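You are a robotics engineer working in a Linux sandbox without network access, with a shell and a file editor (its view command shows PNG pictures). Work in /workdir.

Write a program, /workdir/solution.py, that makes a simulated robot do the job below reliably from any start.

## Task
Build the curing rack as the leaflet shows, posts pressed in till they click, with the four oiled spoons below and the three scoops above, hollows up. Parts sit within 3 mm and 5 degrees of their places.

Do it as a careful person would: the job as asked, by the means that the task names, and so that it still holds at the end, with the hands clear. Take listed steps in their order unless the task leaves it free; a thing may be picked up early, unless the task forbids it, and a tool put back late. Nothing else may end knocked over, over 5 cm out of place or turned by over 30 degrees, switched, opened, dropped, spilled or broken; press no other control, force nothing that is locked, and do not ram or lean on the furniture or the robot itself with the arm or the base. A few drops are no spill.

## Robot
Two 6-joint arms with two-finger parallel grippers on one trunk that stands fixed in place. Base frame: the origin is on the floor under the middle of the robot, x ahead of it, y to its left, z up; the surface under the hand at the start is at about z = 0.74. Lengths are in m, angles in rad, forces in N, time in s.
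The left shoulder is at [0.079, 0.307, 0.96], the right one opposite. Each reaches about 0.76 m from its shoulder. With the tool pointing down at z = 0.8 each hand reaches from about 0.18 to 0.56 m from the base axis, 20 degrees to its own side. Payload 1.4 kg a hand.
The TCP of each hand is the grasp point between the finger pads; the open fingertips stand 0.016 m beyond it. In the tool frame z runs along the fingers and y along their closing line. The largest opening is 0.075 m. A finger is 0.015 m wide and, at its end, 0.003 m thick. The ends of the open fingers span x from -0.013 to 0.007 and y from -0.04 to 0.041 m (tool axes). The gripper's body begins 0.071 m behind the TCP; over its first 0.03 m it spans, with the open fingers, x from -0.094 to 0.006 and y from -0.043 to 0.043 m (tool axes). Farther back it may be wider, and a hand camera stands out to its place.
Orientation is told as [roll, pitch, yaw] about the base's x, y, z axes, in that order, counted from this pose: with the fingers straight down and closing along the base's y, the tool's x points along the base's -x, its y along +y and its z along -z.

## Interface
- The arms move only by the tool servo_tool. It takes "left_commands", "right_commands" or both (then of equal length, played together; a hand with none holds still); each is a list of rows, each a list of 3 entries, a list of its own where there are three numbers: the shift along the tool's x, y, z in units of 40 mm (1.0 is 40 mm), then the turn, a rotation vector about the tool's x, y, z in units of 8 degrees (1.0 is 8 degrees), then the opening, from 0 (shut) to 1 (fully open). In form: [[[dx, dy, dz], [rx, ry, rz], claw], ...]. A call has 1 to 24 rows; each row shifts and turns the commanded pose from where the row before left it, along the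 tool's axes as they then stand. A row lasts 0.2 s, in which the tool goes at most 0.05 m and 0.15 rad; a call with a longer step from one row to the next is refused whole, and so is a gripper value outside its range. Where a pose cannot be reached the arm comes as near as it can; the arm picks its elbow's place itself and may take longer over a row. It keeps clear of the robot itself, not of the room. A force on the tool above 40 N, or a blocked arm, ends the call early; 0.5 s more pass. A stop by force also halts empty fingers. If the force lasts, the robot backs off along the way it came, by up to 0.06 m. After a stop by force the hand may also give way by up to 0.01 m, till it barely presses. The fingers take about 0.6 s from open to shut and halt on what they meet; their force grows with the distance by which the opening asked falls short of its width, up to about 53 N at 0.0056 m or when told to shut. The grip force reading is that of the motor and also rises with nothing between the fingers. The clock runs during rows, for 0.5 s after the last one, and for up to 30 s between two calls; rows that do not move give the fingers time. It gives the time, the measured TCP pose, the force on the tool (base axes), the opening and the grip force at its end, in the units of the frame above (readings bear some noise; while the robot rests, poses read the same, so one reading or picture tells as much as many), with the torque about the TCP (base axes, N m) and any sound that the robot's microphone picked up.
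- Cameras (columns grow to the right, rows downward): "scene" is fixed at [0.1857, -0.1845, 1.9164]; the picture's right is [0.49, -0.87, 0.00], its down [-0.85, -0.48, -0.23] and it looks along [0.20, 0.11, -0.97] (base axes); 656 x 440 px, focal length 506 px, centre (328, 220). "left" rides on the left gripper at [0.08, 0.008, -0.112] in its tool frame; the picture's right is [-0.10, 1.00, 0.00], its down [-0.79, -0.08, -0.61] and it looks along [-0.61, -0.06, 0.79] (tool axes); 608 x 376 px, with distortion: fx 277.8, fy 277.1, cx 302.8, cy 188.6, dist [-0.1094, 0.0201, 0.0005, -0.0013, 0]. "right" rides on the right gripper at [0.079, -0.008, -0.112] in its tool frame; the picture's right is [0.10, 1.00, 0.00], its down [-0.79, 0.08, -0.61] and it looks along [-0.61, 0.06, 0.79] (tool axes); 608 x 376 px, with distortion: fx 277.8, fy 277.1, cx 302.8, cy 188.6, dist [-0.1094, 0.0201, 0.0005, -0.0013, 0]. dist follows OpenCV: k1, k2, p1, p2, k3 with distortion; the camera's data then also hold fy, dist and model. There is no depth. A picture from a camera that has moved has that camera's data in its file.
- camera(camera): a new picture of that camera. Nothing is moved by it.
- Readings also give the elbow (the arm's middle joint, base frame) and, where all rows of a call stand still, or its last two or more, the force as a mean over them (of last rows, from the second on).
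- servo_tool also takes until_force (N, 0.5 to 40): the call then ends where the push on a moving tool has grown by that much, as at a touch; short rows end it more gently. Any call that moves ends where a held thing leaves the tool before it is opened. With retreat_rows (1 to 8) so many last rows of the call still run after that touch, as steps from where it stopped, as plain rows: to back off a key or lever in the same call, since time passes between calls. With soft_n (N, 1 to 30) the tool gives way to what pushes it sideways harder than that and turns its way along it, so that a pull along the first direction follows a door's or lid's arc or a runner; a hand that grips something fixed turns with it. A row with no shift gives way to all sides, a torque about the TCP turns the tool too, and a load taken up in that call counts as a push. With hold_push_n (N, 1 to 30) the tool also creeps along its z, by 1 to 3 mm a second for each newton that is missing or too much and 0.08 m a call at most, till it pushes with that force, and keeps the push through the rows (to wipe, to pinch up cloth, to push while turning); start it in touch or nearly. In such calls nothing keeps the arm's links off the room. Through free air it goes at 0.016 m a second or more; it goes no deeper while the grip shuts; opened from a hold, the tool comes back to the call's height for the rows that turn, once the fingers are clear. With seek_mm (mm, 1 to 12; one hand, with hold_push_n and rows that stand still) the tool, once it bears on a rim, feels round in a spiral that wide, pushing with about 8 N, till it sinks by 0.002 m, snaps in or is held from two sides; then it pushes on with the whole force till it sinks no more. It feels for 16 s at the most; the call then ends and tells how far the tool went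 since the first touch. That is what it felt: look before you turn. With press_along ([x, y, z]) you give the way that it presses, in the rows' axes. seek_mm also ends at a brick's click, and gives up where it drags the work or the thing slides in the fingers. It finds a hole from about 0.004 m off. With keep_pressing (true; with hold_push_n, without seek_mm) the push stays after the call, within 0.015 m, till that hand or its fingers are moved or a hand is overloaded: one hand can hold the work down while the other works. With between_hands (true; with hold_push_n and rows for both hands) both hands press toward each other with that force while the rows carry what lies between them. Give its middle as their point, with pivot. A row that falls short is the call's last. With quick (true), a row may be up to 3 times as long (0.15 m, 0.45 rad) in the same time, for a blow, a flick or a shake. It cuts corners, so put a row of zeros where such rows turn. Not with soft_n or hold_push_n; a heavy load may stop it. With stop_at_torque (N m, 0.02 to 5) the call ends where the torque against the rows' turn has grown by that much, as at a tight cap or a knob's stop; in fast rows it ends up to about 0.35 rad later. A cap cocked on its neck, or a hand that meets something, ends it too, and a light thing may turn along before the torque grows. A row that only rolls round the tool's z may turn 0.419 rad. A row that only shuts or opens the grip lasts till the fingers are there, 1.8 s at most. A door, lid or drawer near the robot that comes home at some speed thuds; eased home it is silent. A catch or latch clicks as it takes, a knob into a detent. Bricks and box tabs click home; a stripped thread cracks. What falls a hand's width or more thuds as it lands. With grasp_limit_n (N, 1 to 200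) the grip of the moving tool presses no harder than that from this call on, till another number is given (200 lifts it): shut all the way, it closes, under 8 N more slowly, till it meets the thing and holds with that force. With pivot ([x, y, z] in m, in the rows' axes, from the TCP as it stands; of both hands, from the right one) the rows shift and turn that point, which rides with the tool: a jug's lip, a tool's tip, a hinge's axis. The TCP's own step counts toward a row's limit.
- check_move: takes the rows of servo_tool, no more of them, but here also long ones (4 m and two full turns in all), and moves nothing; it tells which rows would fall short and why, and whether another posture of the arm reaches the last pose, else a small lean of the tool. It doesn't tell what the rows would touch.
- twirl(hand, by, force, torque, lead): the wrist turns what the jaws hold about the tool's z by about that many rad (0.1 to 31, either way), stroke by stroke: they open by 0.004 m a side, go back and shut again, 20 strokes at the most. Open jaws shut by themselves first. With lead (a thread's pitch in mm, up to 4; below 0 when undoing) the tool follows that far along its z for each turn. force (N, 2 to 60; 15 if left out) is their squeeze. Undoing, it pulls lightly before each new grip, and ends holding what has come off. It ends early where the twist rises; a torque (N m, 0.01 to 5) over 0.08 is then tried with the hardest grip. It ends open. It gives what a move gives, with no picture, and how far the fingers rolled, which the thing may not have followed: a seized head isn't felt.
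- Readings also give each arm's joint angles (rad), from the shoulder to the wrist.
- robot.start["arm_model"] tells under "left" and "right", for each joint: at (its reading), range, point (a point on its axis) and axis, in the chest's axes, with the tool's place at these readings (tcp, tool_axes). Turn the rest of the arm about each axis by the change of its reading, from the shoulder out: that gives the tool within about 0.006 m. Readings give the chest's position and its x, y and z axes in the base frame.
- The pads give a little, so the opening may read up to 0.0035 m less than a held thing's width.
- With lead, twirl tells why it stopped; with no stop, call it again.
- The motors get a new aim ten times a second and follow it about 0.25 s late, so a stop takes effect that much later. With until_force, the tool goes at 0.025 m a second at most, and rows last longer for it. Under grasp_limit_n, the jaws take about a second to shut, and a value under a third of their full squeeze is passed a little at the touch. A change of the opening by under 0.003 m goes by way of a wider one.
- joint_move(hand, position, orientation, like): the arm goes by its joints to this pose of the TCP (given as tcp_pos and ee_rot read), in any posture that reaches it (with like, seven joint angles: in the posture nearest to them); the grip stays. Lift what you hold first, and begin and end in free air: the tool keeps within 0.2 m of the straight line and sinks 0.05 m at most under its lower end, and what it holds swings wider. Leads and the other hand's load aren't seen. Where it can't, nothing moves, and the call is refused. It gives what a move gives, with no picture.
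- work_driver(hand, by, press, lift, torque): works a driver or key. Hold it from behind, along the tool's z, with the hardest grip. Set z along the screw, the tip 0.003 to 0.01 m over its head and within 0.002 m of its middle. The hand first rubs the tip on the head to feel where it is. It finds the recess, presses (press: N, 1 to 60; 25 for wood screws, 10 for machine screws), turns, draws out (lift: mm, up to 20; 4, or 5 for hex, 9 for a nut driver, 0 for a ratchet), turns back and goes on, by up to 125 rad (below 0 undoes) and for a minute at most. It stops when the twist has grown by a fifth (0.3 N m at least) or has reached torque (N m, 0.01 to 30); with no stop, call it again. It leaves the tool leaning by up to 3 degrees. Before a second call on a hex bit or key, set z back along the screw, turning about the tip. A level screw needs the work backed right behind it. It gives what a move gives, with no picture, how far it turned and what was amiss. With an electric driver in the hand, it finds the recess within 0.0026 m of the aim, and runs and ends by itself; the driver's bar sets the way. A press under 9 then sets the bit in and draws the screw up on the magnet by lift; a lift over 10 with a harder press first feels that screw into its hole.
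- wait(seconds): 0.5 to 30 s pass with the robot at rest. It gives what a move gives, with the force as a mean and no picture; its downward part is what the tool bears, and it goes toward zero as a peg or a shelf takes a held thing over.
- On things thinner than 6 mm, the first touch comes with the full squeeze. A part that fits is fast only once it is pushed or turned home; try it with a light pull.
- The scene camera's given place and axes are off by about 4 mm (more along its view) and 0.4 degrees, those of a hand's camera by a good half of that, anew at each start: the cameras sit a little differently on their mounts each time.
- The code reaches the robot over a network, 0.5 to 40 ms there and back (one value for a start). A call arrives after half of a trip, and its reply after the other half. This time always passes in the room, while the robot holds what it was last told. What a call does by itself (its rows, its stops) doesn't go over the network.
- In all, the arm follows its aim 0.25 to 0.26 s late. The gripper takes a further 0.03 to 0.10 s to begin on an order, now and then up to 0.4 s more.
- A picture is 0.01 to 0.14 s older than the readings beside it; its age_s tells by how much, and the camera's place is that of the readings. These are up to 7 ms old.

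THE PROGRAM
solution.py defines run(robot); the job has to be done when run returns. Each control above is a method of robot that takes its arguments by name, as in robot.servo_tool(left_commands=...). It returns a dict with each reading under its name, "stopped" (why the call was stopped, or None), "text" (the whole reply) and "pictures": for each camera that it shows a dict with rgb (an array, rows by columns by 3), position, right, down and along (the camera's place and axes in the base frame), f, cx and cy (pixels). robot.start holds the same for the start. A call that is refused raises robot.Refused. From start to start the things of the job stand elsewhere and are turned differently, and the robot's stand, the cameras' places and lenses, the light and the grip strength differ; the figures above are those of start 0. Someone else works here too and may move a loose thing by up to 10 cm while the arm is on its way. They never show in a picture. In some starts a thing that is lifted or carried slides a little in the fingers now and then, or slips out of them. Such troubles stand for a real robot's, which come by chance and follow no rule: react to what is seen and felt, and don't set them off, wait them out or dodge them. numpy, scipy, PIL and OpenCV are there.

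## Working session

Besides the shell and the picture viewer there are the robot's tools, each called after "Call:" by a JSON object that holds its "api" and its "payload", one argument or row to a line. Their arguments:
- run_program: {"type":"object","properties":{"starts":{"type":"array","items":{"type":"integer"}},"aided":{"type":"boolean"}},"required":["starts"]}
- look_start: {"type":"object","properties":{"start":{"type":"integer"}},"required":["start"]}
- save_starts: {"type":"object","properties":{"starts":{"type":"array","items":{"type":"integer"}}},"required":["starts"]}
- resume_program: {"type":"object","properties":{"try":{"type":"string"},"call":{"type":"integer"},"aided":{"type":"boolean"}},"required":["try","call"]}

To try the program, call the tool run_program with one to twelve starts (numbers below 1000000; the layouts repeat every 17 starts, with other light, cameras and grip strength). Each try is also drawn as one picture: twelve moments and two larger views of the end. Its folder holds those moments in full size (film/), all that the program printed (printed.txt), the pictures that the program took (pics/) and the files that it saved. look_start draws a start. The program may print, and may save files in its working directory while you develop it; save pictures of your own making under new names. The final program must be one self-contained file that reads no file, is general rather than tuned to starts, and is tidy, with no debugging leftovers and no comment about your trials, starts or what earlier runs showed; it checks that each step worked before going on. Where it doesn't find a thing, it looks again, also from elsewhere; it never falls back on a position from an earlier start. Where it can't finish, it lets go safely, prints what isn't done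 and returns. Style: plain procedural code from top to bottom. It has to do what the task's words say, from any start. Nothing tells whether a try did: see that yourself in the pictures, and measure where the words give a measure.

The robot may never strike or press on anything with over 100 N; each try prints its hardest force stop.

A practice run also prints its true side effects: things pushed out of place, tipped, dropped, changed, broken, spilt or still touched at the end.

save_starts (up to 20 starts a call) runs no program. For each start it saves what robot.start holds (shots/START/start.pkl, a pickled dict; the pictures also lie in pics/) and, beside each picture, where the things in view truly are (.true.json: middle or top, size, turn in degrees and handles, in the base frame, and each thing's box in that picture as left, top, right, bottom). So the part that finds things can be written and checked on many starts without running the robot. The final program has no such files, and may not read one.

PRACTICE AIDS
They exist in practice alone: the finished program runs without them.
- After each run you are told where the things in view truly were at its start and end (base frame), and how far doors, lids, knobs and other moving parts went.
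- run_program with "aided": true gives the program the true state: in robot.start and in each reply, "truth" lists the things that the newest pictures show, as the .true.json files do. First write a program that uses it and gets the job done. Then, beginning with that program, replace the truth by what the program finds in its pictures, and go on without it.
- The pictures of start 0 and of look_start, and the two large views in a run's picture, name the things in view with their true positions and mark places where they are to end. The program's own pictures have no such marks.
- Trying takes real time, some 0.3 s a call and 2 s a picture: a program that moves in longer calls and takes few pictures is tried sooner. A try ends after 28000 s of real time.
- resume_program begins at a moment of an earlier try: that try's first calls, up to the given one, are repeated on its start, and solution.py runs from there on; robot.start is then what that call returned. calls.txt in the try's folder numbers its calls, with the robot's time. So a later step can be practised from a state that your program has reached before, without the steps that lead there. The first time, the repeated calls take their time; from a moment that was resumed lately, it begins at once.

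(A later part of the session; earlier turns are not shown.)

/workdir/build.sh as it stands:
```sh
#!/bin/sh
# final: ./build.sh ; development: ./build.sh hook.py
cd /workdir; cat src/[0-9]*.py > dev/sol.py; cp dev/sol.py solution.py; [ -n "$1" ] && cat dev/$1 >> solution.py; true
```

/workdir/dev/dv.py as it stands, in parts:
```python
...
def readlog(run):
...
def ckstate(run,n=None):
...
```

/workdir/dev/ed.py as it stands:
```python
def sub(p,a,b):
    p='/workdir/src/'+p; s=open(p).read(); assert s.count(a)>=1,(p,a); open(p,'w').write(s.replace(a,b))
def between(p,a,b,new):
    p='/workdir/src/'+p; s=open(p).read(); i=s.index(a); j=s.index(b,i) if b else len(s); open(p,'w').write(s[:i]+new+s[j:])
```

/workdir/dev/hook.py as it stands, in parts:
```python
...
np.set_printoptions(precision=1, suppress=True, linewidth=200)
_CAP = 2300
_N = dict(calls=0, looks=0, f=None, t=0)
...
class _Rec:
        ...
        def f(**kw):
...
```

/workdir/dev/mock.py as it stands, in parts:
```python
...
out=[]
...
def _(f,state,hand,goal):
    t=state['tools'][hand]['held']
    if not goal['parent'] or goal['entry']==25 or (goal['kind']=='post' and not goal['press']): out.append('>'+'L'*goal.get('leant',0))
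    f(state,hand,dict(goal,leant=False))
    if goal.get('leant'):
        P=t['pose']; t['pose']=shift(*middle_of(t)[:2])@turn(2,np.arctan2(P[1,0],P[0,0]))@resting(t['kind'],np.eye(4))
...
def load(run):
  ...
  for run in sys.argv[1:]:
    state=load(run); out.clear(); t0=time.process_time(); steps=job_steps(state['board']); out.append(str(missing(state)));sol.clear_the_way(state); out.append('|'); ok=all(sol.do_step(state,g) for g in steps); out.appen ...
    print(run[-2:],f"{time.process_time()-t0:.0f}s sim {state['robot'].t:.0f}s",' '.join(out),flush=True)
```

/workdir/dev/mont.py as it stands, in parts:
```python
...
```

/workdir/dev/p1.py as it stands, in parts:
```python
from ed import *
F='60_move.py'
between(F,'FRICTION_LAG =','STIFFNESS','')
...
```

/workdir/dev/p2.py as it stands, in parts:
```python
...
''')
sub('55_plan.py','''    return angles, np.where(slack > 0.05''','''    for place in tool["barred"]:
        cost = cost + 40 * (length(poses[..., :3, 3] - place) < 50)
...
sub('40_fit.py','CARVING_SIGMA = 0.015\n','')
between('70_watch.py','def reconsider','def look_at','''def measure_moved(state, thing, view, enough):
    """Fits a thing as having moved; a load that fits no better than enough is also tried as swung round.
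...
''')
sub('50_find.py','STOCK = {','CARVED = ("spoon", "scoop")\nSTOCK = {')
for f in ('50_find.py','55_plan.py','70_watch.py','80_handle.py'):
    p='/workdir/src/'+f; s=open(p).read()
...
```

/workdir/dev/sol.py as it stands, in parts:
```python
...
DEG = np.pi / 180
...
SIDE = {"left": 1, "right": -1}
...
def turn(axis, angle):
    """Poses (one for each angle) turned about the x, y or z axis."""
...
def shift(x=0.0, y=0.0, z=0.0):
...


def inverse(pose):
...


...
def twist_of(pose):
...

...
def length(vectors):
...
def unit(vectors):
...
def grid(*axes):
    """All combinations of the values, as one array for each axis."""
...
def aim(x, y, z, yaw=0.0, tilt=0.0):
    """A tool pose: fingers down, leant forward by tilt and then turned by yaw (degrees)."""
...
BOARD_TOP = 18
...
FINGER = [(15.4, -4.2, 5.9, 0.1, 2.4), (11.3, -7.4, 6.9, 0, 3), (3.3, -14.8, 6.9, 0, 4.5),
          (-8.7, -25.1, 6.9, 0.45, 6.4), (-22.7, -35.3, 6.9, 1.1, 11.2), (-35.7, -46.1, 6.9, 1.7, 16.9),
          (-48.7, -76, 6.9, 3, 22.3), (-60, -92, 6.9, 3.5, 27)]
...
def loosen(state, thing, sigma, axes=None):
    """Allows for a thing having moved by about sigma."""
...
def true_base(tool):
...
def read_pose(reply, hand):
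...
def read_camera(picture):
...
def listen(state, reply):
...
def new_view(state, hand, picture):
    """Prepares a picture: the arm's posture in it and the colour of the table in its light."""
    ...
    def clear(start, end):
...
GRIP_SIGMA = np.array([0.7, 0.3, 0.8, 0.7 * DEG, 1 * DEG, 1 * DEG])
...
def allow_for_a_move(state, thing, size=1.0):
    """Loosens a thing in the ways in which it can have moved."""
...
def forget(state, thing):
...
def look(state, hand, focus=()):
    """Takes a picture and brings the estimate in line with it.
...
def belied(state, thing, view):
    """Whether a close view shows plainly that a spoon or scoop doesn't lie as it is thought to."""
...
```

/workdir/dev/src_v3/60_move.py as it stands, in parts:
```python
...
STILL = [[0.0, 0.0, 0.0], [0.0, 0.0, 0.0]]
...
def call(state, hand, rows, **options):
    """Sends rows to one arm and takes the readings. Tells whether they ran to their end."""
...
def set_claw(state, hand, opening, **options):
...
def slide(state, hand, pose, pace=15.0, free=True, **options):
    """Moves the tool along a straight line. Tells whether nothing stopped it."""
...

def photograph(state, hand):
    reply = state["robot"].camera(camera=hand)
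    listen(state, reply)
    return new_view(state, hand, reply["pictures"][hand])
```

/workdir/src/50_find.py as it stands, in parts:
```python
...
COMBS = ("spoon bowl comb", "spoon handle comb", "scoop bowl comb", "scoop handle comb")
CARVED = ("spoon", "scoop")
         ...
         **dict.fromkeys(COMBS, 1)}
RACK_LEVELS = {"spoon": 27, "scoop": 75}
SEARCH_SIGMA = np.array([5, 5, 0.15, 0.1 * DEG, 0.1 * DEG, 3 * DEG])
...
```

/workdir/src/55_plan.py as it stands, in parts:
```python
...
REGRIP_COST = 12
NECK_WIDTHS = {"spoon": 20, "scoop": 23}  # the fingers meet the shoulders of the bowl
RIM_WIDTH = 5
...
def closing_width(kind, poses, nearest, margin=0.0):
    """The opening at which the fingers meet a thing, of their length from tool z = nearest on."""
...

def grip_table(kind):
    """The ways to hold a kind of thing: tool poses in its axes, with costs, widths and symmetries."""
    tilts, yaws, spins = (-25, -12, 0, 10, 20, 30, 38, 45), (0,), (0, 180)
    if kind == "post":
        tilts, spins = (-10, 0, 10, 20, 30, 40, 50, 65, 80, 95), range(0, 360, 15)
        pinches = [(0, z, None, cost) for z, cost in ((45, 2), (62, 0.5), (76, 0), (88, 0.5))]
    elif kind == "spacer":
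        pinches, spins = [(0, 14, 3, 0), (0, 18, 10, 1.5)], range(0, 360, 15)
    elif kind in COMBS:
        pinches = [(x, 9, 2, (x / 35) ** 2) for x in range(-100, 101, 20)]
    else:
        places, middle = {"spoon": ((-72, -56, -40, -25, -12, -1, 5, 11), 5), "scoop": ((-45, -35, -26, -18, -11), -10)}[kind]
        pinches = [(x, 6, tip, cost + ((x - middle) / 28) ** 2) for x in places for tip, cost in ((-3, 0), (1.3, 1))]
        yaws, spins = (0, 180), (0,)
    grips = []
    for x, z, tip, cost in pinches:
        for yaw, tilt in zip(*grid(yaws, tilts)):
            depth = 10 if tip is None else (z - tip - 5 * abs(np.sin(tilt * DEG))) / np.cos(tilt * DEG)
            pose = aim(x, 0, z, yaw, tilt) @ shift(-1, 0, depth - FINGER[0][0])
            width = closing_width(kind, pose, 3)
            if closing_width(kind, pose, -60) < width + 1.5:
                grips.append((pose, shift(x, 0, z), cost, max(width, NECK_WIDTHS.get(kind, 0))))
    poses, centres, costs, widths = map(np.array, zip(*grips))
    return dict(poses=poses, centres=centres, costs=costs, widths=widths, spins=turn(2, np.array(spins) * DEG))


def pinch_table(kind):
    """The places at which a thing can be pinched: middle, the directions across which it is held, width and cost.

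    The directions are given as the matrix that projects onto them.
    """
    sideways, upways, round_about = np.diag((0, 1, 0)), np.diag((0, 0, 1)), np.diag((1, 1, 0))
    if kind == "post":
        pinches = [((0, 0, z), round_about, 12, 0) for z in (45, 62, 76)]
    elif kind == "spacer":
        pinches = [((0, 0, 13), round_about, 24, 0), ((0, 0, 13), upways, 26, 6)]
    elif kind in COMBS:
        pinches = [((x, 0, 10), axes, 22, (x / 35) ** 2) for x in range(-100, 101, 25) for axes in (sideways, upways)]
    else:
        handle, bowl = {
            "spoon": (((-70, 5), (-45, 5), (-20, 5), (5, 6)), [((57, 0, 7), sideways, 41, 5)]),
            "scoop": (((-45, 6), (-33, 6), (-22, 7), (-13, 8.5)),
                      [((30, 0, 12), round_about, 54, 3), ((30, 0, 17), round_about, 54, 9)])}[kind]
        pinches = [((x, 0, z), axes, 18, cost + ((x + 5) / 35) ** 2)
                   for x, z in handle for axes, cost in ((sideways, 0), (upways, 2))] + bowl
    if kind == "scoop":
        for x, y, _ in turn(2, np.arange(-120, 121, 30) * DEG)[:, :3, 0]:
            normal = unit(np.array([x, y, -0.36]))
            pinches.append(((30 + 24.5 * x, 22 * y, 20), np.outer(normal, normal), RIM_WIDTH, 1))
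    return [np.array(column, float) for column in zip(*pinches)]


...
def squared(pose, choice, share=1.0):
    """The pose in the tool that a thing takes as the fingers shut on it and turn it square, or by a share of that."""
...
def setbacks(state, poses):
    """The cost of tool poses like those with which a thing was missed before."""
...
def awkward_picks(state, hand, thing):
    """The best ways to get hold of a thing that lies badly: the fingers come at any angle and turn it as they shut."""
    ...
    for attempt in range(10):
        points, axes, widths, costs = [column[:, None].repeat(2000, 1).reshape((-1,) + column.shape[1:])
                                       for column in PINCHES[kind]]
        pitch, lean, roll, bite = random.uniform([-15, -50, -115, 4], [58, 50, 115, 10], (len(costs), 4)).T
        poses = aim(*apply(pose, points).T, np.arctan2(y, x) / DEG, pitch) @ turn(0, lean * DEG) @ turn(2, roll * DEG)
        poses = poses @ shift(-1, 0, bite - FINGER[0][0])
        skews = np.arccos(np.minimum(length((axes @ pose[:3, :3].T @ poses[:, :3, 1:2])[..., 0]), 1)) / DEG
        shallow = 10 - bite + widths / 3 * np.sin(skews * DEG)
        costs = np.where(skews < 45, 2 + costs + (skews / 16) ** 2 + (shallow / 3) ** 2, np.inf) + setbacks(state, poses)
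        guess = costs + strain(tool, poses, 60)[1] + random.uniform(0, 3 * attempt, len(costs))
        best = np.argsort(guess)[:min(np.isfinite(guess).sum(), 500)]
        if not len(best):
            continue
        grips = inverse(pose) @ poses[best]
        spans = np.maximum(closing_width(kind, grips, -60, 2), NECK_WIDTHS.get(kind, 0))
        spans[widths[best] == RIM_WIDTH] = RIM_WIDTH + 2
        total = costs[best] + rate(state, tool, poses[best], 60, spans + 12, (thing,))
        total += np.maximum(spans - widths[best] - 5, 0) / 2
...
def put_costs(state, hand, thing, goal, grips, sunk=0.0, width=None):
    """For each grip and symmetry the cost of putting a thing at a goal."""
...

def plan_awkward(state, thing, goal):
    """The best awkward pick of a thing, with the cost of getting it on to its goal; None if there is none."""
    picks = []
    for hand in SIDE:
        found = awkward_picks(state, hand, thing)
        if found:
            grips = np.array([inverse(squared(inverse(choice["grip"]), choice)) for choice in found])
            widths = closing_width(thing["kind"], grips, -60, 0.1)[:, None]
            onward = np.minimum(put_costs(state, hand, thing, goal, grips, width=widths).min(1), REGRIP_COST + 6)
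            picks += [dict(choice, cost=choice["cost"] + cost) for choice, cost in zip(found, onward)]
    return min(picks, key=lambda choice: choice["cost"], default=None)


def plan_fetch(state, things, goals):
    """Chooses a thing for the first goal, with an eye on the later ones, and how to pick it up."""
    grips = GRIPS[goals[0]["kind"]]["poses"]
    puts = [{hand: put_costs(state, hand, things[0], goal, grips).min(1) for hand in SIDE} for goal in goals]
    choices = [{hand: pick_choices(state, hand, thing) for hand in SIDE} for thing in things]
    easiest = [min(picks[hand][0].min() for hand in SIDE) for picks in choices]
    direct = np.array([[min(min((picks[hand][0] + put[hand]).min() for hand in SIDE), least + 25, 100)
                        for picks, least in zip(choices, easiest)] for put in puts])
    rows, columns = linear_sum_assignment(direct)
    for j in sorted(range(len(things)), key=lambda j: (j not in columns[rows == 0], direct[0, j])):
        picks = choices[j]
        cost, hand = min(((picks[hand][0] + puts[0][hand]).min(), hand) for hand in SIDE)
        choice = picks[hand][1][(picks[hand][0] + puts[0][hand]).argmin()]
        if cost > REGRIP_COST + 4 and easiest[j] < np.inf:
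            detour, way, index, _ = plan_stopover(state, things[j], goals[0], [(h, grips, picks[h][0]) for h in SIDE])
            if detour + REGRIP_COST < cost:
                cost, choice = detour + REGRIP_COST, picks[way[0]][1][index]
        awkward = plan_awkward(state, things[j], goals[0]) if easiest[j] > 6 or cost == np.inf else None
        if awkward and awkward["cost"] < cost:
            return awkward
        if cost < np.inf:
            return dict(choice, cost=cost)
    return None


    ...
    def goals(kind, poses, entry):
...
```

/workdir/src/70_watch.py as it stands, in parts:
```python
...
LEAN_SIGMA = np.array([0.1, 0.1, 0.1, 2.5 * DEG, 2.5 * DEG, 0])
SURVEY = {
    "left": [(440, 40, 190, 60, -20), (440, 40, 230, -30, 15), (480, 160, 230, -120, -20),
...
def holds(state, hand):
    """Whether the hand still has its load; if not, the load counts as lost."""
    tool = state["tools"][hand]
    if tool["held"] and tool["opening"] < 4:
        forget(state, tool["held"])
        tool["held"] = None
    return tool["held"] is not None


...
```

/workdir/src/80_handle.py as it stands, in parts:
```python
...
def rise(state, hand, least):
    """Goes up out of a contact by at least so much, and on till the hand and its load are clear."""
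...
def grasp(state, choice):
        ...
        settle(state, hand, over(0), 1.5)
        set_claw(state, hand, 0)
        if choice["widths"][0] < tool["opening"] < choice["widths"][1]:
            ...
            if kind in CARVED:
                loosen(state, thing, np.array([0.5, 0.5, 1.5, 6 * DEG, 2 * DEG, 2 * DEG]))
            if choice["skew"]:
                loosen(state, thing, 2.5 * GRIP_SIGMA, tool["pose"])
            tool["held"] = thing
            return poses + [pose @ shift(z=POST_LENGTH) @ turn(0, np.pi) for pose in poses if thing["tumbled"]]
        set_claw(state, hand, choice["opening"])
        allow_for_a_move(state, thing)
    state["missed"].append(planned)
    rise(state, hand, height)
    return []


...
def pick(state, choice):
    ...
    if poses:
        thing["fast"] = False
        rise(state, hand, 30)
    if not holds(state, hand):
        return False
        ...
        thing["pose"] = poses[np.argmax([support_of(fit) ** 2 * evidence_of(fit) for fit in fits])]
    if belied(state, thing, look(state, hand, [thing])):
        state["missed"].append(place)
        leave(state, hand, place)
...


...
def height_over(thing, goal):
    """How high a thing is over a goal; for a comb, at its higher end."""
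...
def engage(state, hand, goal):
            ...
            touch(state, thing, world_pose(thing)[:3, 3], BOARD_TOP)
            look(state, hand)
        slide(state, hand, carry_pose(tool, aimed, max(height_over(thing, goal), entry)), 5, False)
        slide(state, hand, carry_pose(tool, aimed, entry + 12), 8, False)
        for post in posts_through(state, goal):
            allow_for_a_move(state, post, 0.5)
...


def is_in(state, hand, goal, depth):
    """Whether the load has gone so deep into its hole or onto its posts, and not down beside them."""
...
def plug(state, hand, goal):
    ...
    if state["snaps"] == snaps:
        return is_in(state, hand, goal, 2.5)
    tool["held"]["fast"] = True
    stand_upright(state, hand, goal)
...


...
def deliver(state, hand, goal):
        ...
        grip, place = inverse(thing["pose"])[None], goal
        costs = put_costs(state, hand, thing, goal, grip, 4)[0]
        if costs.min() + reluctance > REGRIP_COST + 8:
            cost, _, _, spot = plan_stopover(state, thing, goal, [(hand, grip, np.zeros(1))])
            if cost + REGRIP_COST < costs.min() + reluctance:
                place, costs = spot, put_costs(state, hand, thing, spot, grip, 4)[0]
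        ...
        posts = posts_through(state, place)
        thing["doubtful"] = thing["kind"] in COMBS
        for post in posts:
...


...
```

```bash
cd /workdir/dev; cp -r ../src src_v4; python3 - <<'E'
from dv import *
for i,(n,kw,r) in enumerate(readlog('019_start118')):
    if n=='camera': print(r.keys(), {k:v for k,v in r['pictures'][kw['camera']].items() if k!='rgb'}); break
E
python3 - <<'E'
from ed import *
sub('55_plan.py','unit(np.array([x, y, -0.36]))','unit(np.array([x, y, -0.6]))')
sub('55_plan.py','[((30, 0, 12), round_about, 54, 3), ((30, 0, 17), round_about, 54, 9)]','[((30, 0, 12), round_about, 54, 8), ((30, 0, 17), round_about, 54, 14)]')
sub('55_plan.py','''        costs = np.where(skews < 45, 2 + costs + (skews / 16) ** 2 + (shallow / 3) ** 2, np.inf) + setbacks(state, poses)
''','''        usable = (skews < 45) & ((widths > RIM_WIDTH) | (poses[:, :3, 2] @ pose[:3, 2] < -0.4))
        costs = np.where(usable, 2 + costs + (skews / 16) ** 2 + (shallow / 3) ** 2, np.inf) + setbacks(state, poses)
''')
between('55_plan.py','def plan_awkward','def plan_fetch','''def by_the_bowl(choice):
    """Whether a pick holds a spoon or scoop by its bowl, which is too unsure a grip to lay it on the rack."""
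    return choice["thing"]["kind"] in CARVED and choice["pinch"][0] > 15


def plan_awkward(state, thing, goal, last_leg):
    """The best awkward pick of a thing, with the cost of getting it on to its goal; None if there is none."""
    picks = []
    for hand in SIDE:
        found = awkward_picks(state, hand, thing)
        if found:
            grips = np.array([inverse(squared(inverse(choice["grip"]), choice)) for choice in found])
            widths = closing_width(thing["kind"], grips, -60, 0.1)[:, None]
            direct = put_costs(state, hand, thing, goal, grips, width=widths).min(1)
            direct[[by_the_bowl(choice) for choice in found]] = np.inf
            onward = np.minimum(direct, REGRIP_COST + 4 + last_leg)
            picks += [dict(choice, cost=choice["cost"] + cost) for choice, cost in zip(found, onward)]
    return min(picks, key=lambda choice: choice["cost"], default=None)


''')
sub('55_plan.py','''        awkward = plan_awkward(state, things[j], goals[0]) if easiest[j] > 6 or cost == np.inf else None
''','''        awkward = plan_awkward(state, things[j], goals[0], last_leg) if easiest[j] > 6 or cost == np.inf else None
''')
sub('55_plan.py','''    rows, columns = linear_sum_assignment(direct)
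''','''    rows, columns = linear_sum_assignment(direct)
    last_leg = min(puts[0][hand].min() for hand in SIDE)
''')
between('55_plan.py','def grip_table','def pinch_table','''def grip_table(kind):
    """The ways to hold a kind of thing: tool poses in its axes, with costs, widths and symmetries.

    Pinches are x and z, the level that the fingertips go down to (for a post: how far past its axis) and the cost.
    """
    tilts, yaws, spins = (-25, -12, 0, 10, 20, 30, 38, 45), (0,), (0, 180)
    if kind == "post":
        tilts, spins = (-10, 0, 10, 20, 30, 40, 50, 65, 80, 95), range(0, 360, 15)
        pinches = [(0, z, tip, cost + extra) for z, cost in ((45, 2), (62, 0.5), (76, 0), (88, 0.5))
                   for tip, extra in ((10, 0), (3, 6))]
    elif kind == "spacer":
        pinches, spins = [(0, 14, 3, 0), (0, 18, 10, 1.5)], range(0, 360, 15)
    elif kind in COMBS:
        tilts += (-40, -35, -30, 50)
        pinches = [(x, 9, 2, (x / 35) ** 2) for x in range(-100, 101, 10)]
    else:
        places, middle = {"spoon": ((-72, -56, -40, -25, -12, -1, 5, 11), 5),
                          "scoop": ((-45, -35, -26, -18, -11), -10)}[kind]
        pinches = [(x, 6, tip, cost + ((x - middle) / 28) ** 2) for x in places for tip, cost in ((-3, 0), (1.3, 1))]
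        yaws, spins = (0, 180), (0,)
    grips = []
    for x, z, tip, cost in pinches:
        for yaw, tilt in zip(*grid(yaws, tilts)):
            depth = tip if kind == "post" else (z - tip - 5 * abs(np.sin(tilt * DEG))) / np.cos(tilt * DEG)
            pose = aim(x, 0, z, yaw, tilt) @ shift(-1, 0, depth - FINGER[0][0])
            width = closing_width(kind, pose, 3)
            if closing_width(kind, pose, -60) < width + 1.5:
                grips.append((pose, shift(x, 0, z), cost, max(width, NECK_WIDTHS.get(kind, 0))))
    poses, centres, costs, widths = map(np.array, zip(*grips))
    return dict(poses=poses, centres=centres, costs=costs, widths=widths, spins=turn(2, np.array(spins) * DEG))


''')
sub('70_watch.py','tool["opening"] < 4:','tool["opening"] < SHUT:')
sub('70_watch.py','SURVEY = {','SHUT = 1.5\nSURVEY = {')
sub('50_find.py','RACK_LEVELS = {"spoon": 27, "scoop": 75}','RACK_LEVELS = {"spoon": 27, "scoop": 75, **dict.fromkeys(COMBS, BOARD_TOP)}')
E
grep -h "claw 0 " ../runs/01[5-9]*/trace.txt | awk '{print $NF}' | sort -n | uniq -c | head -30
```

```text
dict_keys(['stopped', 'taken', 'truth', 'pictures']) {'position': array([0.41, 0.01, 1.07]), 'right': array([-0.81,  0.59, -0.06]), 'down': array([0.55, 0.78, 0.31]), 'along': array([ 0.23,  0.22, -0.95]), 'f': 277.8, 'cx': 302.8, 'cy': 188.6, 'fy': 277.1, 'dist': array([-0.11,  0.02,  0.  , -0.  ,  0.  ]), 'model': 'radial', 'age_s': 0.047}
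     16 0.0
      4 0.1
      2 0.2
      1 7.4
      1 7.9
      2 9.9
      1 10.1
      6 10.2
     15 10.3
     34 10.4
     50 10.5
     61 10.6
     41 10.7
     21 10.8
      8 10.9
      1 11.8
      1 13.5
      1 13.6
      1 14.2
      1 15.0
      1 15.1
      2 15.3
      1 15.4
      1 15.5
      1 15.6
      2 15.8
      1 16.0
      2 16.1
      1 16.2
      1 16.6
```

```bash
cd /workdir/dev; python3 - <<'E'
from dv import *
for run in ('019_start118','019_start102'):
    D=[]
    for i,(n,kw,r) in enumerate(readlog(run)):
        if n=='start': M={h:inverse(read_pose(r,h))@read_camera(r['pictures'][h]) for h in SIDE}; last=r
        elif n=='camera':
            h=kw['camera']; t=twist_of(inverse(read_pose(last,h))@read_camera(r['pictures'][h])@inverse(M[h])); D.append((length(t[:3]),length(t[3:])/DEG))
        else: last=r
    D=np.array(D); print(run,np.percentile(D,[50,90,97,99,100],axis=0).T)
E
```

```text
019_start118 [[0.73 1.77 2.3  2.57 5.44]
 [0.12 0.19 0.23 0.24 0.28]]
019_start102 [[0.6  1.48 1.88 2.11 2.37]
 [0.1  0.15 0.17 0.18 0.21]]
```

```bash
cd /workdir/dev; python3 - <<'E'
from dv import *
run='019_start102'
prev=None
for i,(n,kw,r) in enumerate(readlog(run)):
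    if n=='start': M={h:inverse(read_pose(r,h))@read_camera(r['pictures'][h]) for h in SIDE}; last=r
    elif n=='camera':
        h=kw['camera']; P=read_camera(r['pictures'][h])@inverse(M[h]); L=read_pose(last,h); prev=(h,P)
        if 40<i<130: print(i,'cam',h,(P-L)[:3,3],twist_of(P@inverse(L))[3:]/DEG, r['pictures'][h]['position'].round(6).tolist())
    else:
        if prev and 40<i<130 and all(not any(row[0]) for row in kw.get(prev[0]+'_commands',[])): print('    still next',(read_pose(r,prev[0])-prev[1])[:3,3])
        last=r; prev=None
    if i>130: break
E
```

```text
42 cam left [-0.59 -0.18  0.53] [-0.07 -0.02  0.07] [0.4852, 0.0942, 0.797]
    still next [ 1.19  0.98 -0.63]
46 cam left [-0.88 -0.18  0.59] [-0.1  -0.06 -0.02] [0.4869, 0.0951, 0.8249]
49 cam left [-0.18  0.04  0.69] [-0.11 -0.13  0.02] [0.4174, 0.3034, 0.8108]
51 cam left [-0.33  0.04  0.71] [ 0.01 -0.08  0.05] [0.417, 0.3037, 0.7988]
54 cam left [-0.4  -0.2   0.72] [-0.05 -0.06 -0.04] [0.4155, 0.3028, 0.7937]
    still next [ 0.8   0.7  -0.52]
58 cam left [-0.36  0.08  0.78] [-0.05 -0.13  0.07] [0.4177, 0.3037, 0.8301]
63 cam right [-0.61 -0.11  0.3 ] [-0.03  0.05  0.01] [0.2316, -0.403, 0.9303]
66 cam right [-0.03 -0.09  0.11] [0.09 0.02 0.07] [0.2312, -0.4023, 0.8704]
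    still next [ 0.03 -0.41  0.09]
70 cam right [-0.33 -0.02  0.18] [-0.    0.04 -0.06] [0.2324, -0.4048, 0.903]
74 cam right [-0.17  0.21 -0.29] [0.02 0.05 0.03] [0.4354, -0.0269, 0.8981]
86 cam right [0.26 0.13 0.04] [-0.04 -0.01 -0.08] [0.4375, -0.0262, 0.887]
90 cam right [ 0.2  -0.06  0.33] [ 0.    0.05 -0.02] [0.4396, -0.0247, 0.8894]
96 cam right [-0.04  0.13  0.17] [-0.05  0.08  0.01] [0.4396, -0.0249, 0.8777]
100 cam right [0.32 0.01 0.24] [0.05 0.05 0.04] [0.4391, -0.0245, 0.8716]
    still next [ 0.38 -0.11 -1.84]
104 cam right [0.49 0.16 0.06] [0.01 0.07 0.01] [0.4435, -0.0229, 0.9282]
107 cam right [-0.35 -0.39 -0.01] [ 0.02 -0.04 -0.04] [0.3408, -0.4148, 0.9502]
110 cam right [-0.18 -0.19  0.08] [-0.07 -0.01 -0.07] [0.3411, -0.4137, 0.906]
116 cam right [-0.24 -0.06 -0.14] [ 0.05 -0.05  0.06] [0.3431, -0.4128, 0.9302]
120 cam right [0.12 0.09 0.31] [ 0.02  0.03 -0.02] [0.3693, -0.0135, 0.9314]
129 cam right [-0.14  0.24  0.15] [-0.01  0.04 -0.1 ] [0.3692, -0.0122, 0.9222]
```

```bash
cd /workdir/dev; python3 - <<'E'
from ed import *
between('60_move.py','def photograph',None,'''def photograph(state, hand):
    """Takes a picture. An arm that has crept on since its last readings is read anew."""
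    tool, reply = state["tools"][hand], state["robot"].camera(camera=hand)
    listen(state, reply)
    picture = reply["pictures"][hand]
    if length((read_camera(picture) - read_pose(state["reply"], hand) @ tool["mount"])[:3, 3]) > 3:
        call(state, hand, [STILL + [tool["claw"]]])
    return new_view(state, hand, picture)


''')
sub('80_handle.py','''            look(state, hand)
        slide(''','''            look(state, hand)
            if state["snaps"] > snaps or height_over(thing, goal) < entry - 4:
                return True
        slide(''')
sub('80_handle.py','''        return is_in(state, hand, goal, 2.5)
    tool''','''        return is_in(state, hand, goal, 5)
    tool''')
sub('80_handle.py','''        set_claw(state, hand, choice["opening"])
        allow_for_a_move(state, thing)
''','''        allow_for_a_move(state, thing)
        if tool["opening"] < SHUT and not thing["fast"]:
            forget(state, thing)
        set_claw(state, hand, choice["opening"])
''')
sub('80_handle.py','''            if choice["skew"]:
                loosen(state, thing, 2.5 * GRIP_SIGMA, tool["pose"])
''','''            if choice["skew"]:
                loosen(state, thing, (5 if by_the_bowl(choice) else 2.5) * GRIP_SIGMA, tool["pose"])
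''')
sub('80_handle.py','''        thing["fast"] = False
        rise(state, hand, 30)
''','''        thing.update(fast=False, doubtful=by_the_bowl(choice))
        rise(state, hand, 30)
''')
sub('80_handle.py','''    if belied(state, thing, look(state, hand, [thing])):
''','''    if belied(state, thing, look(state, hand, [thing])) and not thing["doubtful"]:
''')
sub('80_handle.py','''        costs = put_costs(state, hand, thing, goal, grip, 4)[0]
        if costs.min() + rel''','''        costs = put_costs(state, hand, thing, goal, grip, 4)[0]
        if thing["doubtful"] and thing["kind"] in CARVED:
            costs += np.inf
        if costs.min() + rel''')
sub('80_handle.py','''thing["doubtful"] = thing["kind"] in COMBS''','''thing["doubtful"] |= thing["kind"] in COMBS''')
E
cd ..; ./build.sh; cd dev; (python3 mock.py 006_start{34..42} > o.txt 2>&1 &  python3 mock.py 007_start{43..50} > o1.txt 2>&1; wait); cat o.txt o1.txt
```

```text
34 19s sim 651s [] | pos:r6 pos:r1 pos:r0 pos:r0 spo:r2 spo:r0 spo:r4 spo:l2 spo:l1 spo:l2 spa:l8s5 spa:l0 spa:r0 spa:r0 sco:r1 sco:r0 sco:l20s7 > sco:l3 sco:l7 NOT DONE
35 21s sim 692s [] | pos:r8 pos:r4 pos:r0 pos:r0 spo:r6 spo:r0 spo:l15 > spo:r4 spo:l0 spo:l0 spo:l1 spa:l0 spa:l0 spa:r0 spa:r0 sco:r1 sco:r0 sco:l20s7 > sco:l20s7 > sco:l1 NOT DONE
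36 21s sim 756s [] | pos:l12 pos:r8 pos:r0 pos:r0 spo:l1 spo:r1 spo:l14 > spo:r1 spo:l5 spo:l7 spo:l2 spa:l0 spa:l1 spa:r1 spa:l1 sco:r2 sco:r1 sco:l16 > sco:r2 sco:l20s4 > sco:l1 NOT DONE
37 14s sim 655s [] | pos:r4 pos:r2 pos:r0 pos:r0 spo:r1 spo:r0 spo:l2 spo:l0 spo:l0 spo:l1 spa:l0 spa:l0 spa:r0 spa:r0 sco:r1 sco:r0 sco:l1 sco:l2 sco:l1 OK
38 19s sim 760s [] | pos:r7 pos:r2 pos:r1 pos:r0 spo:r3 spo:r0 spo:l15 > spo:r1 spo:l2 spo:l1 spo:l1 spa:l1 spa:l0 spa:r1 spa:r0 sco:r3 sco:r0 sco:l14 > sco:r2 sco:l20s5 > sco:l18 > sco:r2 NOT DONE
39 23s sim 784s [] | pos:l4 pos:l4 pos:r1 pos:r0 spo:l1 spo:r2 spo:l1 spo:l0 spo:l0 spo:l1 spa:l1 spa:l0 spa:l1 spa:l2 sco:r3 sco:r8s11 sco:l17 > sco:l19 > sco:l19 > sco:l3 sco:l3 sco:l3 OK
40 20s sim 711s [] | pos:r13 pos:r7 pos:r1 pos:r0 spo:l3 spo:r2 spo:l14 > spo:r1 spo:l1 spo:l0 spo:l1 spa:l1 spa:l0 spa:r1 spa:r0 sco:r3 sco:r1 sco:l21s1 > sco:l20s3 > sco:l1 NOT DONE
41 16s sim 752s [] | pos:l2 pos:l2 pos:l4 pos:r3 spo:l0 spo:l1 spo:l15 > spo:l1 spo:l5 spo:l0 spo:l1 spa:l0 spa:l0 spa:l4 spa:r2 sco:r12 > sco:l0 sco:l0 sco:l15 > sco:l3 sco:l4 sco:l2 OK
42 20s sim 724s [] | pos:r11 pos:r6 pos:r1 pos:r0 spo:l3 spo:r1 spo:l14 > spo:r1 spo:l0 spo:l0 spo:l1 spa:l0 spa:l0 spa:r1 spa:l1 sco:r3 sco:r1 sco:l20s8 >L sco:l20s2 > sco:l1 NOT DONE
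43 20s sim 661s [] | pos:r3 pos:r1 pos:r0 pos:r0 spo:r7 spo:r0 spo:l1 spo:l0 spo:l0 spo:l1 spa:l0 spa:r4 spa:r1 spa:r0 sco:r1 sco:r12 sco:l3 sco:l3 sco:l1 OK
44 20s sim 697s [] | pos:l13 pos:r8 pos:r1 pos:r0 spo:l3 spo:r10s11 spo:l2 spo:l0 spo:l0 spo:l1 spa:l0 spa:l0 spa:r2 spa:r0 sco:r3 sco:r1 sco:l2 sco:l1 sco:l1 OK
45 22s sim 698s [] > | pos:r13 pos:r7 pos:r1 pos:r0 spo:l2 spo:r2 spo:l6 spo:l0 spo:l2 spo:l1 spa:l0 spa:l0 spa:r6s3 spa:r0 sco:r12 sco:r1 sco:l20s5 > sco:l1 sco:l2 NOT DONE
46 18s sim 737s [] | pos:r12 pos:r4 pos:r1 pos:r0 spo:r6 spo:r1 spo:l6 spo:l2 spo:l1 spo:l2 spa:l2 spa:l0 spa:r2 spa:r0 sco:r4 sco:r1 sco:l18 > sco:r2 sco:l20s6 > sco:l21 > sco:r2 NOT DONE
47 21s sim 722s [] | pos:r11 pos:r4 pos:r1 pos:r0 spo:l6 spo:r2 spo:l3 spo:l0 spo:l2 spo:l3 spa:l1 spa:l0 spa:r1 spa:r0 sco:r4 sco:r1 sco:l20s3 !pick sco:l20s0 !pick sco:l20s4 !pick sco:l20s2 > sco:l1 sco:l1 NOT DONE
48 24s sim 759s [] | pos:r8 pos:r4 pos:r0 pos:r0 spo:l3 spo:r0 spo:l15 > spo:r1 spo:l0 spo:l0 spo:r24s15 > spo:l1 spa:l1 spa:l0 spa:r1 spa:l1 sco:r1 sco:r0 sco:l20s4 > sco:l2 sco:l3 NOT DONE
49 13s sim 479s ['spacer'] | pos:l2 pos:l2 pos:r1 pos:r0 spo:l4 spo:r2 spo:l15 > spo:l1 spo:l0 spo:l0 spo:l1 spa:l1 spa:l1 spa:l1 NOT DONE
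50 24s sim 659s [] | pos:r6 pos:r3 pos:r1 pos:r0 spo:r2 spo:r0 spo:l5 spo:l1 spo:l1 spo:l1 spa:l1 spa:l0 spa:r0 spa:r0 sco:r1 sco:r0 sco:l20s5 > sco:l23s15 > sco:l20s2 > NOT DONE
```

```bash
cd /workdir/dev; python3 - <<'E'
s=open('mock.py').read()
s=s.replace("    f(state,hand,dict(goal,leant=False))","    out.append('R'*int(t['doubtful'])); t['doubtful']=False; f(state,hand,dict(goal,leant=False))")
s=s.replace("    state=load(run); out.clear();","    state=load(run); state['board']['pose']=shift(float(os.environ.get('DX',0)))@state['board']['pose']; out.clear(); out.append(str(state['board']['pose'][:2,3].round()));")
s=s.replace("' '.join(out)","' '.join(filter(None,out))")
open('mock.py','w').write(s)
from ed import *
sub('55_plan.py','np.outer(normal, normal), RIM_WIDTH, 1))','np.outer(normal, normal), RIM_WIDTH, 3))')
E
cd ..; ./build.sh; cd dev; export DX=15; (python3 mock.py 006_start{34..42} > o.txt 2>&1 &  python3 mock.py 007_start{43..50} > o1.txt 2>&1; wait); cat o.txt o1.txt
python3 - <<'E'
from dv import *
import re
R={}
for d in sorted(glob.glob('/workdir/runs/01[0-9]_*')):
    run=d.split('/')[-1]
    try: s=ckstate(run)
    except Exception as e: continue
    R.setdefault(int(run.split('start')[1])%17,[]).append((s['board']['pose'][:2,3]-true_base(s['tools']['right'])[:2,3]).round().tolist()+[round(true_base(s['tools']['right'])[2,3])])
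for k in sorted(R): print(k,R[k])
E
```

```text
34 20s sim 736s [499. -71.] [] > | pos:r7 pos:r3 pos:r0 pos:r0 spo:r2 spo:r0 spo:r4 spo:l2 spo:l1 spo:l3 spa:l2 spa:l1 spa:r1 spa:r0 sco:r2 sco:r0 sco:l22s1 > R sco:r2 sco:l2 sco:l7s15 OK
35 23s sim 749s [466.  19.] [] | pos:r10 pos:r4 pos:r0 pos:r0 spo:r9 spo:r0 spo:l15 > spo:r4 spo:l1 spo:l0 spo:l1 spa:l0 spa:l0 spa:r1 spa:r0 sco:r2 sco:r0 sco:l22s6 > R sco:l22s2 > R sco:l6 sco:l1 sco:l2 OK
36 21s sim 796s [443.  89.] [] | pos:l12 pos:r8 pos:r1 pos:r0 spo:l1 spo:r2 spo:l15 > spo:r1 spo:l5 spo:l8 spo:l2 spa:l1 spa:l1 spa:r1 spa:r0 sco:r2 sco:r1 sco:l17 > sco:r2 sco:l22s7 > R sco:l3 sco:l1 OK
37 15s sim 663s [442. -20.] [] | pos:r7 pos:r3 pos:r0 pos:r0 spo:r1 spo:r0 spo:l3 spo:l0 spo:l0 spo:l1 spa:l1 spa:l0 spa:r0 spa:r0 sco:r1 sco:r0 sco:l1 sco:l1 sco:l2 OK
38 20s sim 810s [503. -44.] [] | pos:r7 pos:r3 pos:r1 pos:r0 spo:r5 spo:r0 spo:l15 > spo:r1 spo:l2 spo:l1 spo:l2 spa:l1 spa:l0 spa:r2 spa:r0 sco:r4 sco:r0 sco:l14 > sco:r2 sco:l22s6 > R sco:r2 sco:l19 > sco:l2 OK
39 23s sim 786s [458. 134.] [] | pos:l4 pos:l4 pos:r3 pos:r0 spo:l2 spo:r2 spo:l1 spo:l0 spo:l0 spo:l1 spa:l0 spa:l0 spa:l2 spa:l1 sco:r4 sco:r8s11 sco:l17 > sco:l19 > sco:l19 > sco:l3 sco:l2 sco:l2 OK
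40 22s sim 790s [504.  30.] [] | pos:r14 pos:r8 pos:r1 pos:r0 spo:l4 spo:r2 spo:l15 > spo:r2 spo:l1 spo:l1 spo:l1 spa:l1 spa:l0 spa:r1 spa:r0 sco:r3 sco:r1 sco:l23s8 > R sco:r2 sco:l22s6 > R sco:l1 sco:l2 OK
41 16s sim 743s [511. 205.] [] | pos:l2 pos:l2 pos:l4 pos:r4 spo:l1 spo:l1 spo:l15 > spo:l1 spo:l5 spo:l0 spo:l1 spa:l1 spa:l0 spa:l3 spa:l0 sco:r13 > sco:l1 sco:l0 sco:l15 > sco:l3 sco:l3 sco:l2 OK
42 22s sim 795s [481.  43.] [] | pos:r12 pos:r7 pos:r1 pos:r0 spo:l2 spo:r2 spo:l14 > spo:r1 spo:l1 spo:l0 spo:l1 spa:l2 spa:l0 spa:r1 spa:r0 sco:r3 sco:r1 sco:l22s4 >L R sco:l22s1 > R sco:r2 sco:l1 sco:l4 OK
43 20s sim 661s [388.  -4.] [] | pos:r3 pos:r1 pos:r0 pos:r0 spo:r8 spo:r0 spo:l1 spo:l0 spo:l0 spo:l1 spa:l1 spa:r1 spa:r2 spa:r0 sco:r1 sco:r12 sco:l3 sco:l3 sco:l1 OK
44 20s sim 694s [489.  63.] [] | pos:l13 pos:r8 pos:r1 pos:r0 spo:l3 spo:r10s11 spo:l2 spo:l0 spo:l0 spo:l1 spa:l1 spa:l0 spa:r1 spa:r0 sco:r3 sco:r1 sco:l1 sco:l1 sco:l2 OK
45 21s sim 750s [482.  56.] [] > | pos:r14 pos:r8 pos:r1 pos:r0 spo:l2 spo:r2 spo:l6 spo:l2 spo:l0 spo:l1 spa:l1 spa:l0 spa:r2 spa:r0 sco:r11 sco:r1 sco:l22s2 > R sco:r2 sco:l2 sco:l1 OK
46 21s sim 805s [536. -29.] [] | pos:r12 pos:r6 pos:r2 pos:r0 spo:r26 > spo:r13 spo:r2 spo:l7 spo:l2 spo:l1 spo:l3 spa:l3 spa:l1 spa:r2 spa:r0 sco:r8 sco:r1 sco:l18 > sco:r2 sco:l22s2 > R sco:r2 sco:l21 > sco:l2 OK
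47 22s sim 773s [481.  39.] [] | pos:r12 pos:r5 pos:r1 pos:r0 spo:l6 spo:r3 spo:l6 spo:l1 spo:l3 spo:l3 spa:l0 spa:l0 spa:r2 spa:r0 sco:r8 sco:r1 sco:l22s7 !pick sco:l22s3 !pick sco:l22s6 !pick sco:l22s8 > R sco:r5 sco:l1 sco:l1 OK
48 27s sim 794s [427.  47.] [] | pos:r9 pos:r4 pos:r0 pos:r0 spo:l3 spo:r0 spo:l14 > spo:r1 spo:l0 spo:l0 spo:r28s3b > R spo:l1 spa:l0 spa:l0 spa:r1 spa:l1 sco:r1 sco:r0 sco:l22s4 > R sco:r2 sco:l3 sco:l2 OK
49 13s sim 475s [448. 136.] ['spacer'] | pos:l2 pos:l2 pos:r1 pos:r0 spo:l2 spo:r2 spo:l15 > spo:l1 spo:l0 spo:l0 spo:l1 spa:l0 spa:l1 spa:l1 NOT DONE
50 27s sim 773s [489. -59.] [] | pos:r7 pos:r3 pos:r1 pos:r0 spo:r2 spo:r0 spo:l5 spo:l1 spo:l1 spo:l2 spa:l1 spa:l0 spa:r1 spa:r0 sco:r2 sco:r0 sco:l22s4 > R sco:r2 sco:l25s16 > R sco:l22s5 > R sco:r2 sco:l2 OK
0 [[426.0, 228.0, 218], [427.0, 227.0, 218], [426.0, 228.0, 218]]
1 [[393.0, 320.0, 218], [392.0, 321.0, 217]]
2 [[368.0, 389.0, 218], [368.0, 389.0, 219], [369.0, 389.0, 219], [368.0, 390.0, 219]]
3 [[368.0, 282.0, 218], [367.0, 283.0, 218]]
4 [[431.0, 257.0, 219], [430.0, 259.0, 220], [431.0, 257.0, 219]]
5 [[384.0, 435.0, 219], [384.0, 435.0, 218], [383.0, 435.0, 219], [385.0, 434.0, 219]]
6 [[431.0, 330.0, 218], [431.0, 330.0, 219], [430.0, 331.0, 220], [431.0, 330.0, 219]]
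7 [[441.0, 508.0, 219], [441.0, 507.0, 219], [439.0, 508.0, 218]]
8 [[410.0, 339.0, 218], [408.0, 341.0, 219], [407.0, 341.0, 218]]
9 [[316.0, 294.0, 218], [314.0, 295.0, 218], [315.0, 294.0, 217]]
10 [[415.0, 363.0, 218], [413.0, 364.0, 218], [415.0, 363.0, 218]]
11 [[408.0, 355.0, 217], [406.0, 357.0, 218], [407.0, 356.0, 218]]
12 [[463.0, 270.0, 219], [464.0, 269.0, 219], [462.0, 270.0, 219]]
13 [[407.0, 339.0, 218], [407.0, 339.0, 219], [407.0, 339.0, 218], [408.0, 338.0, 219]]
14 [[357.0, 345.0, 219]]
15 [[376.0, 437.0, 219], [376.0, 437.0, 219], [376.0, 437.0, 219], [376.0, 436.0, 219]]
16 [[417.0, 243.0, 218], [418.0, 242.0, 217], [417.0, 241.0, 217]]
```

```bash
cd /workdir; sed -i 's/^_CAP = 2300/_CAP = 2800/' dev/hook.py; ./build.sh hook.py; python3 -c "import solution"; df -h . | tail -1; du -sh runs
```

```text
/dev/vda        252G   12G   70G  15% /
11G	runs
```

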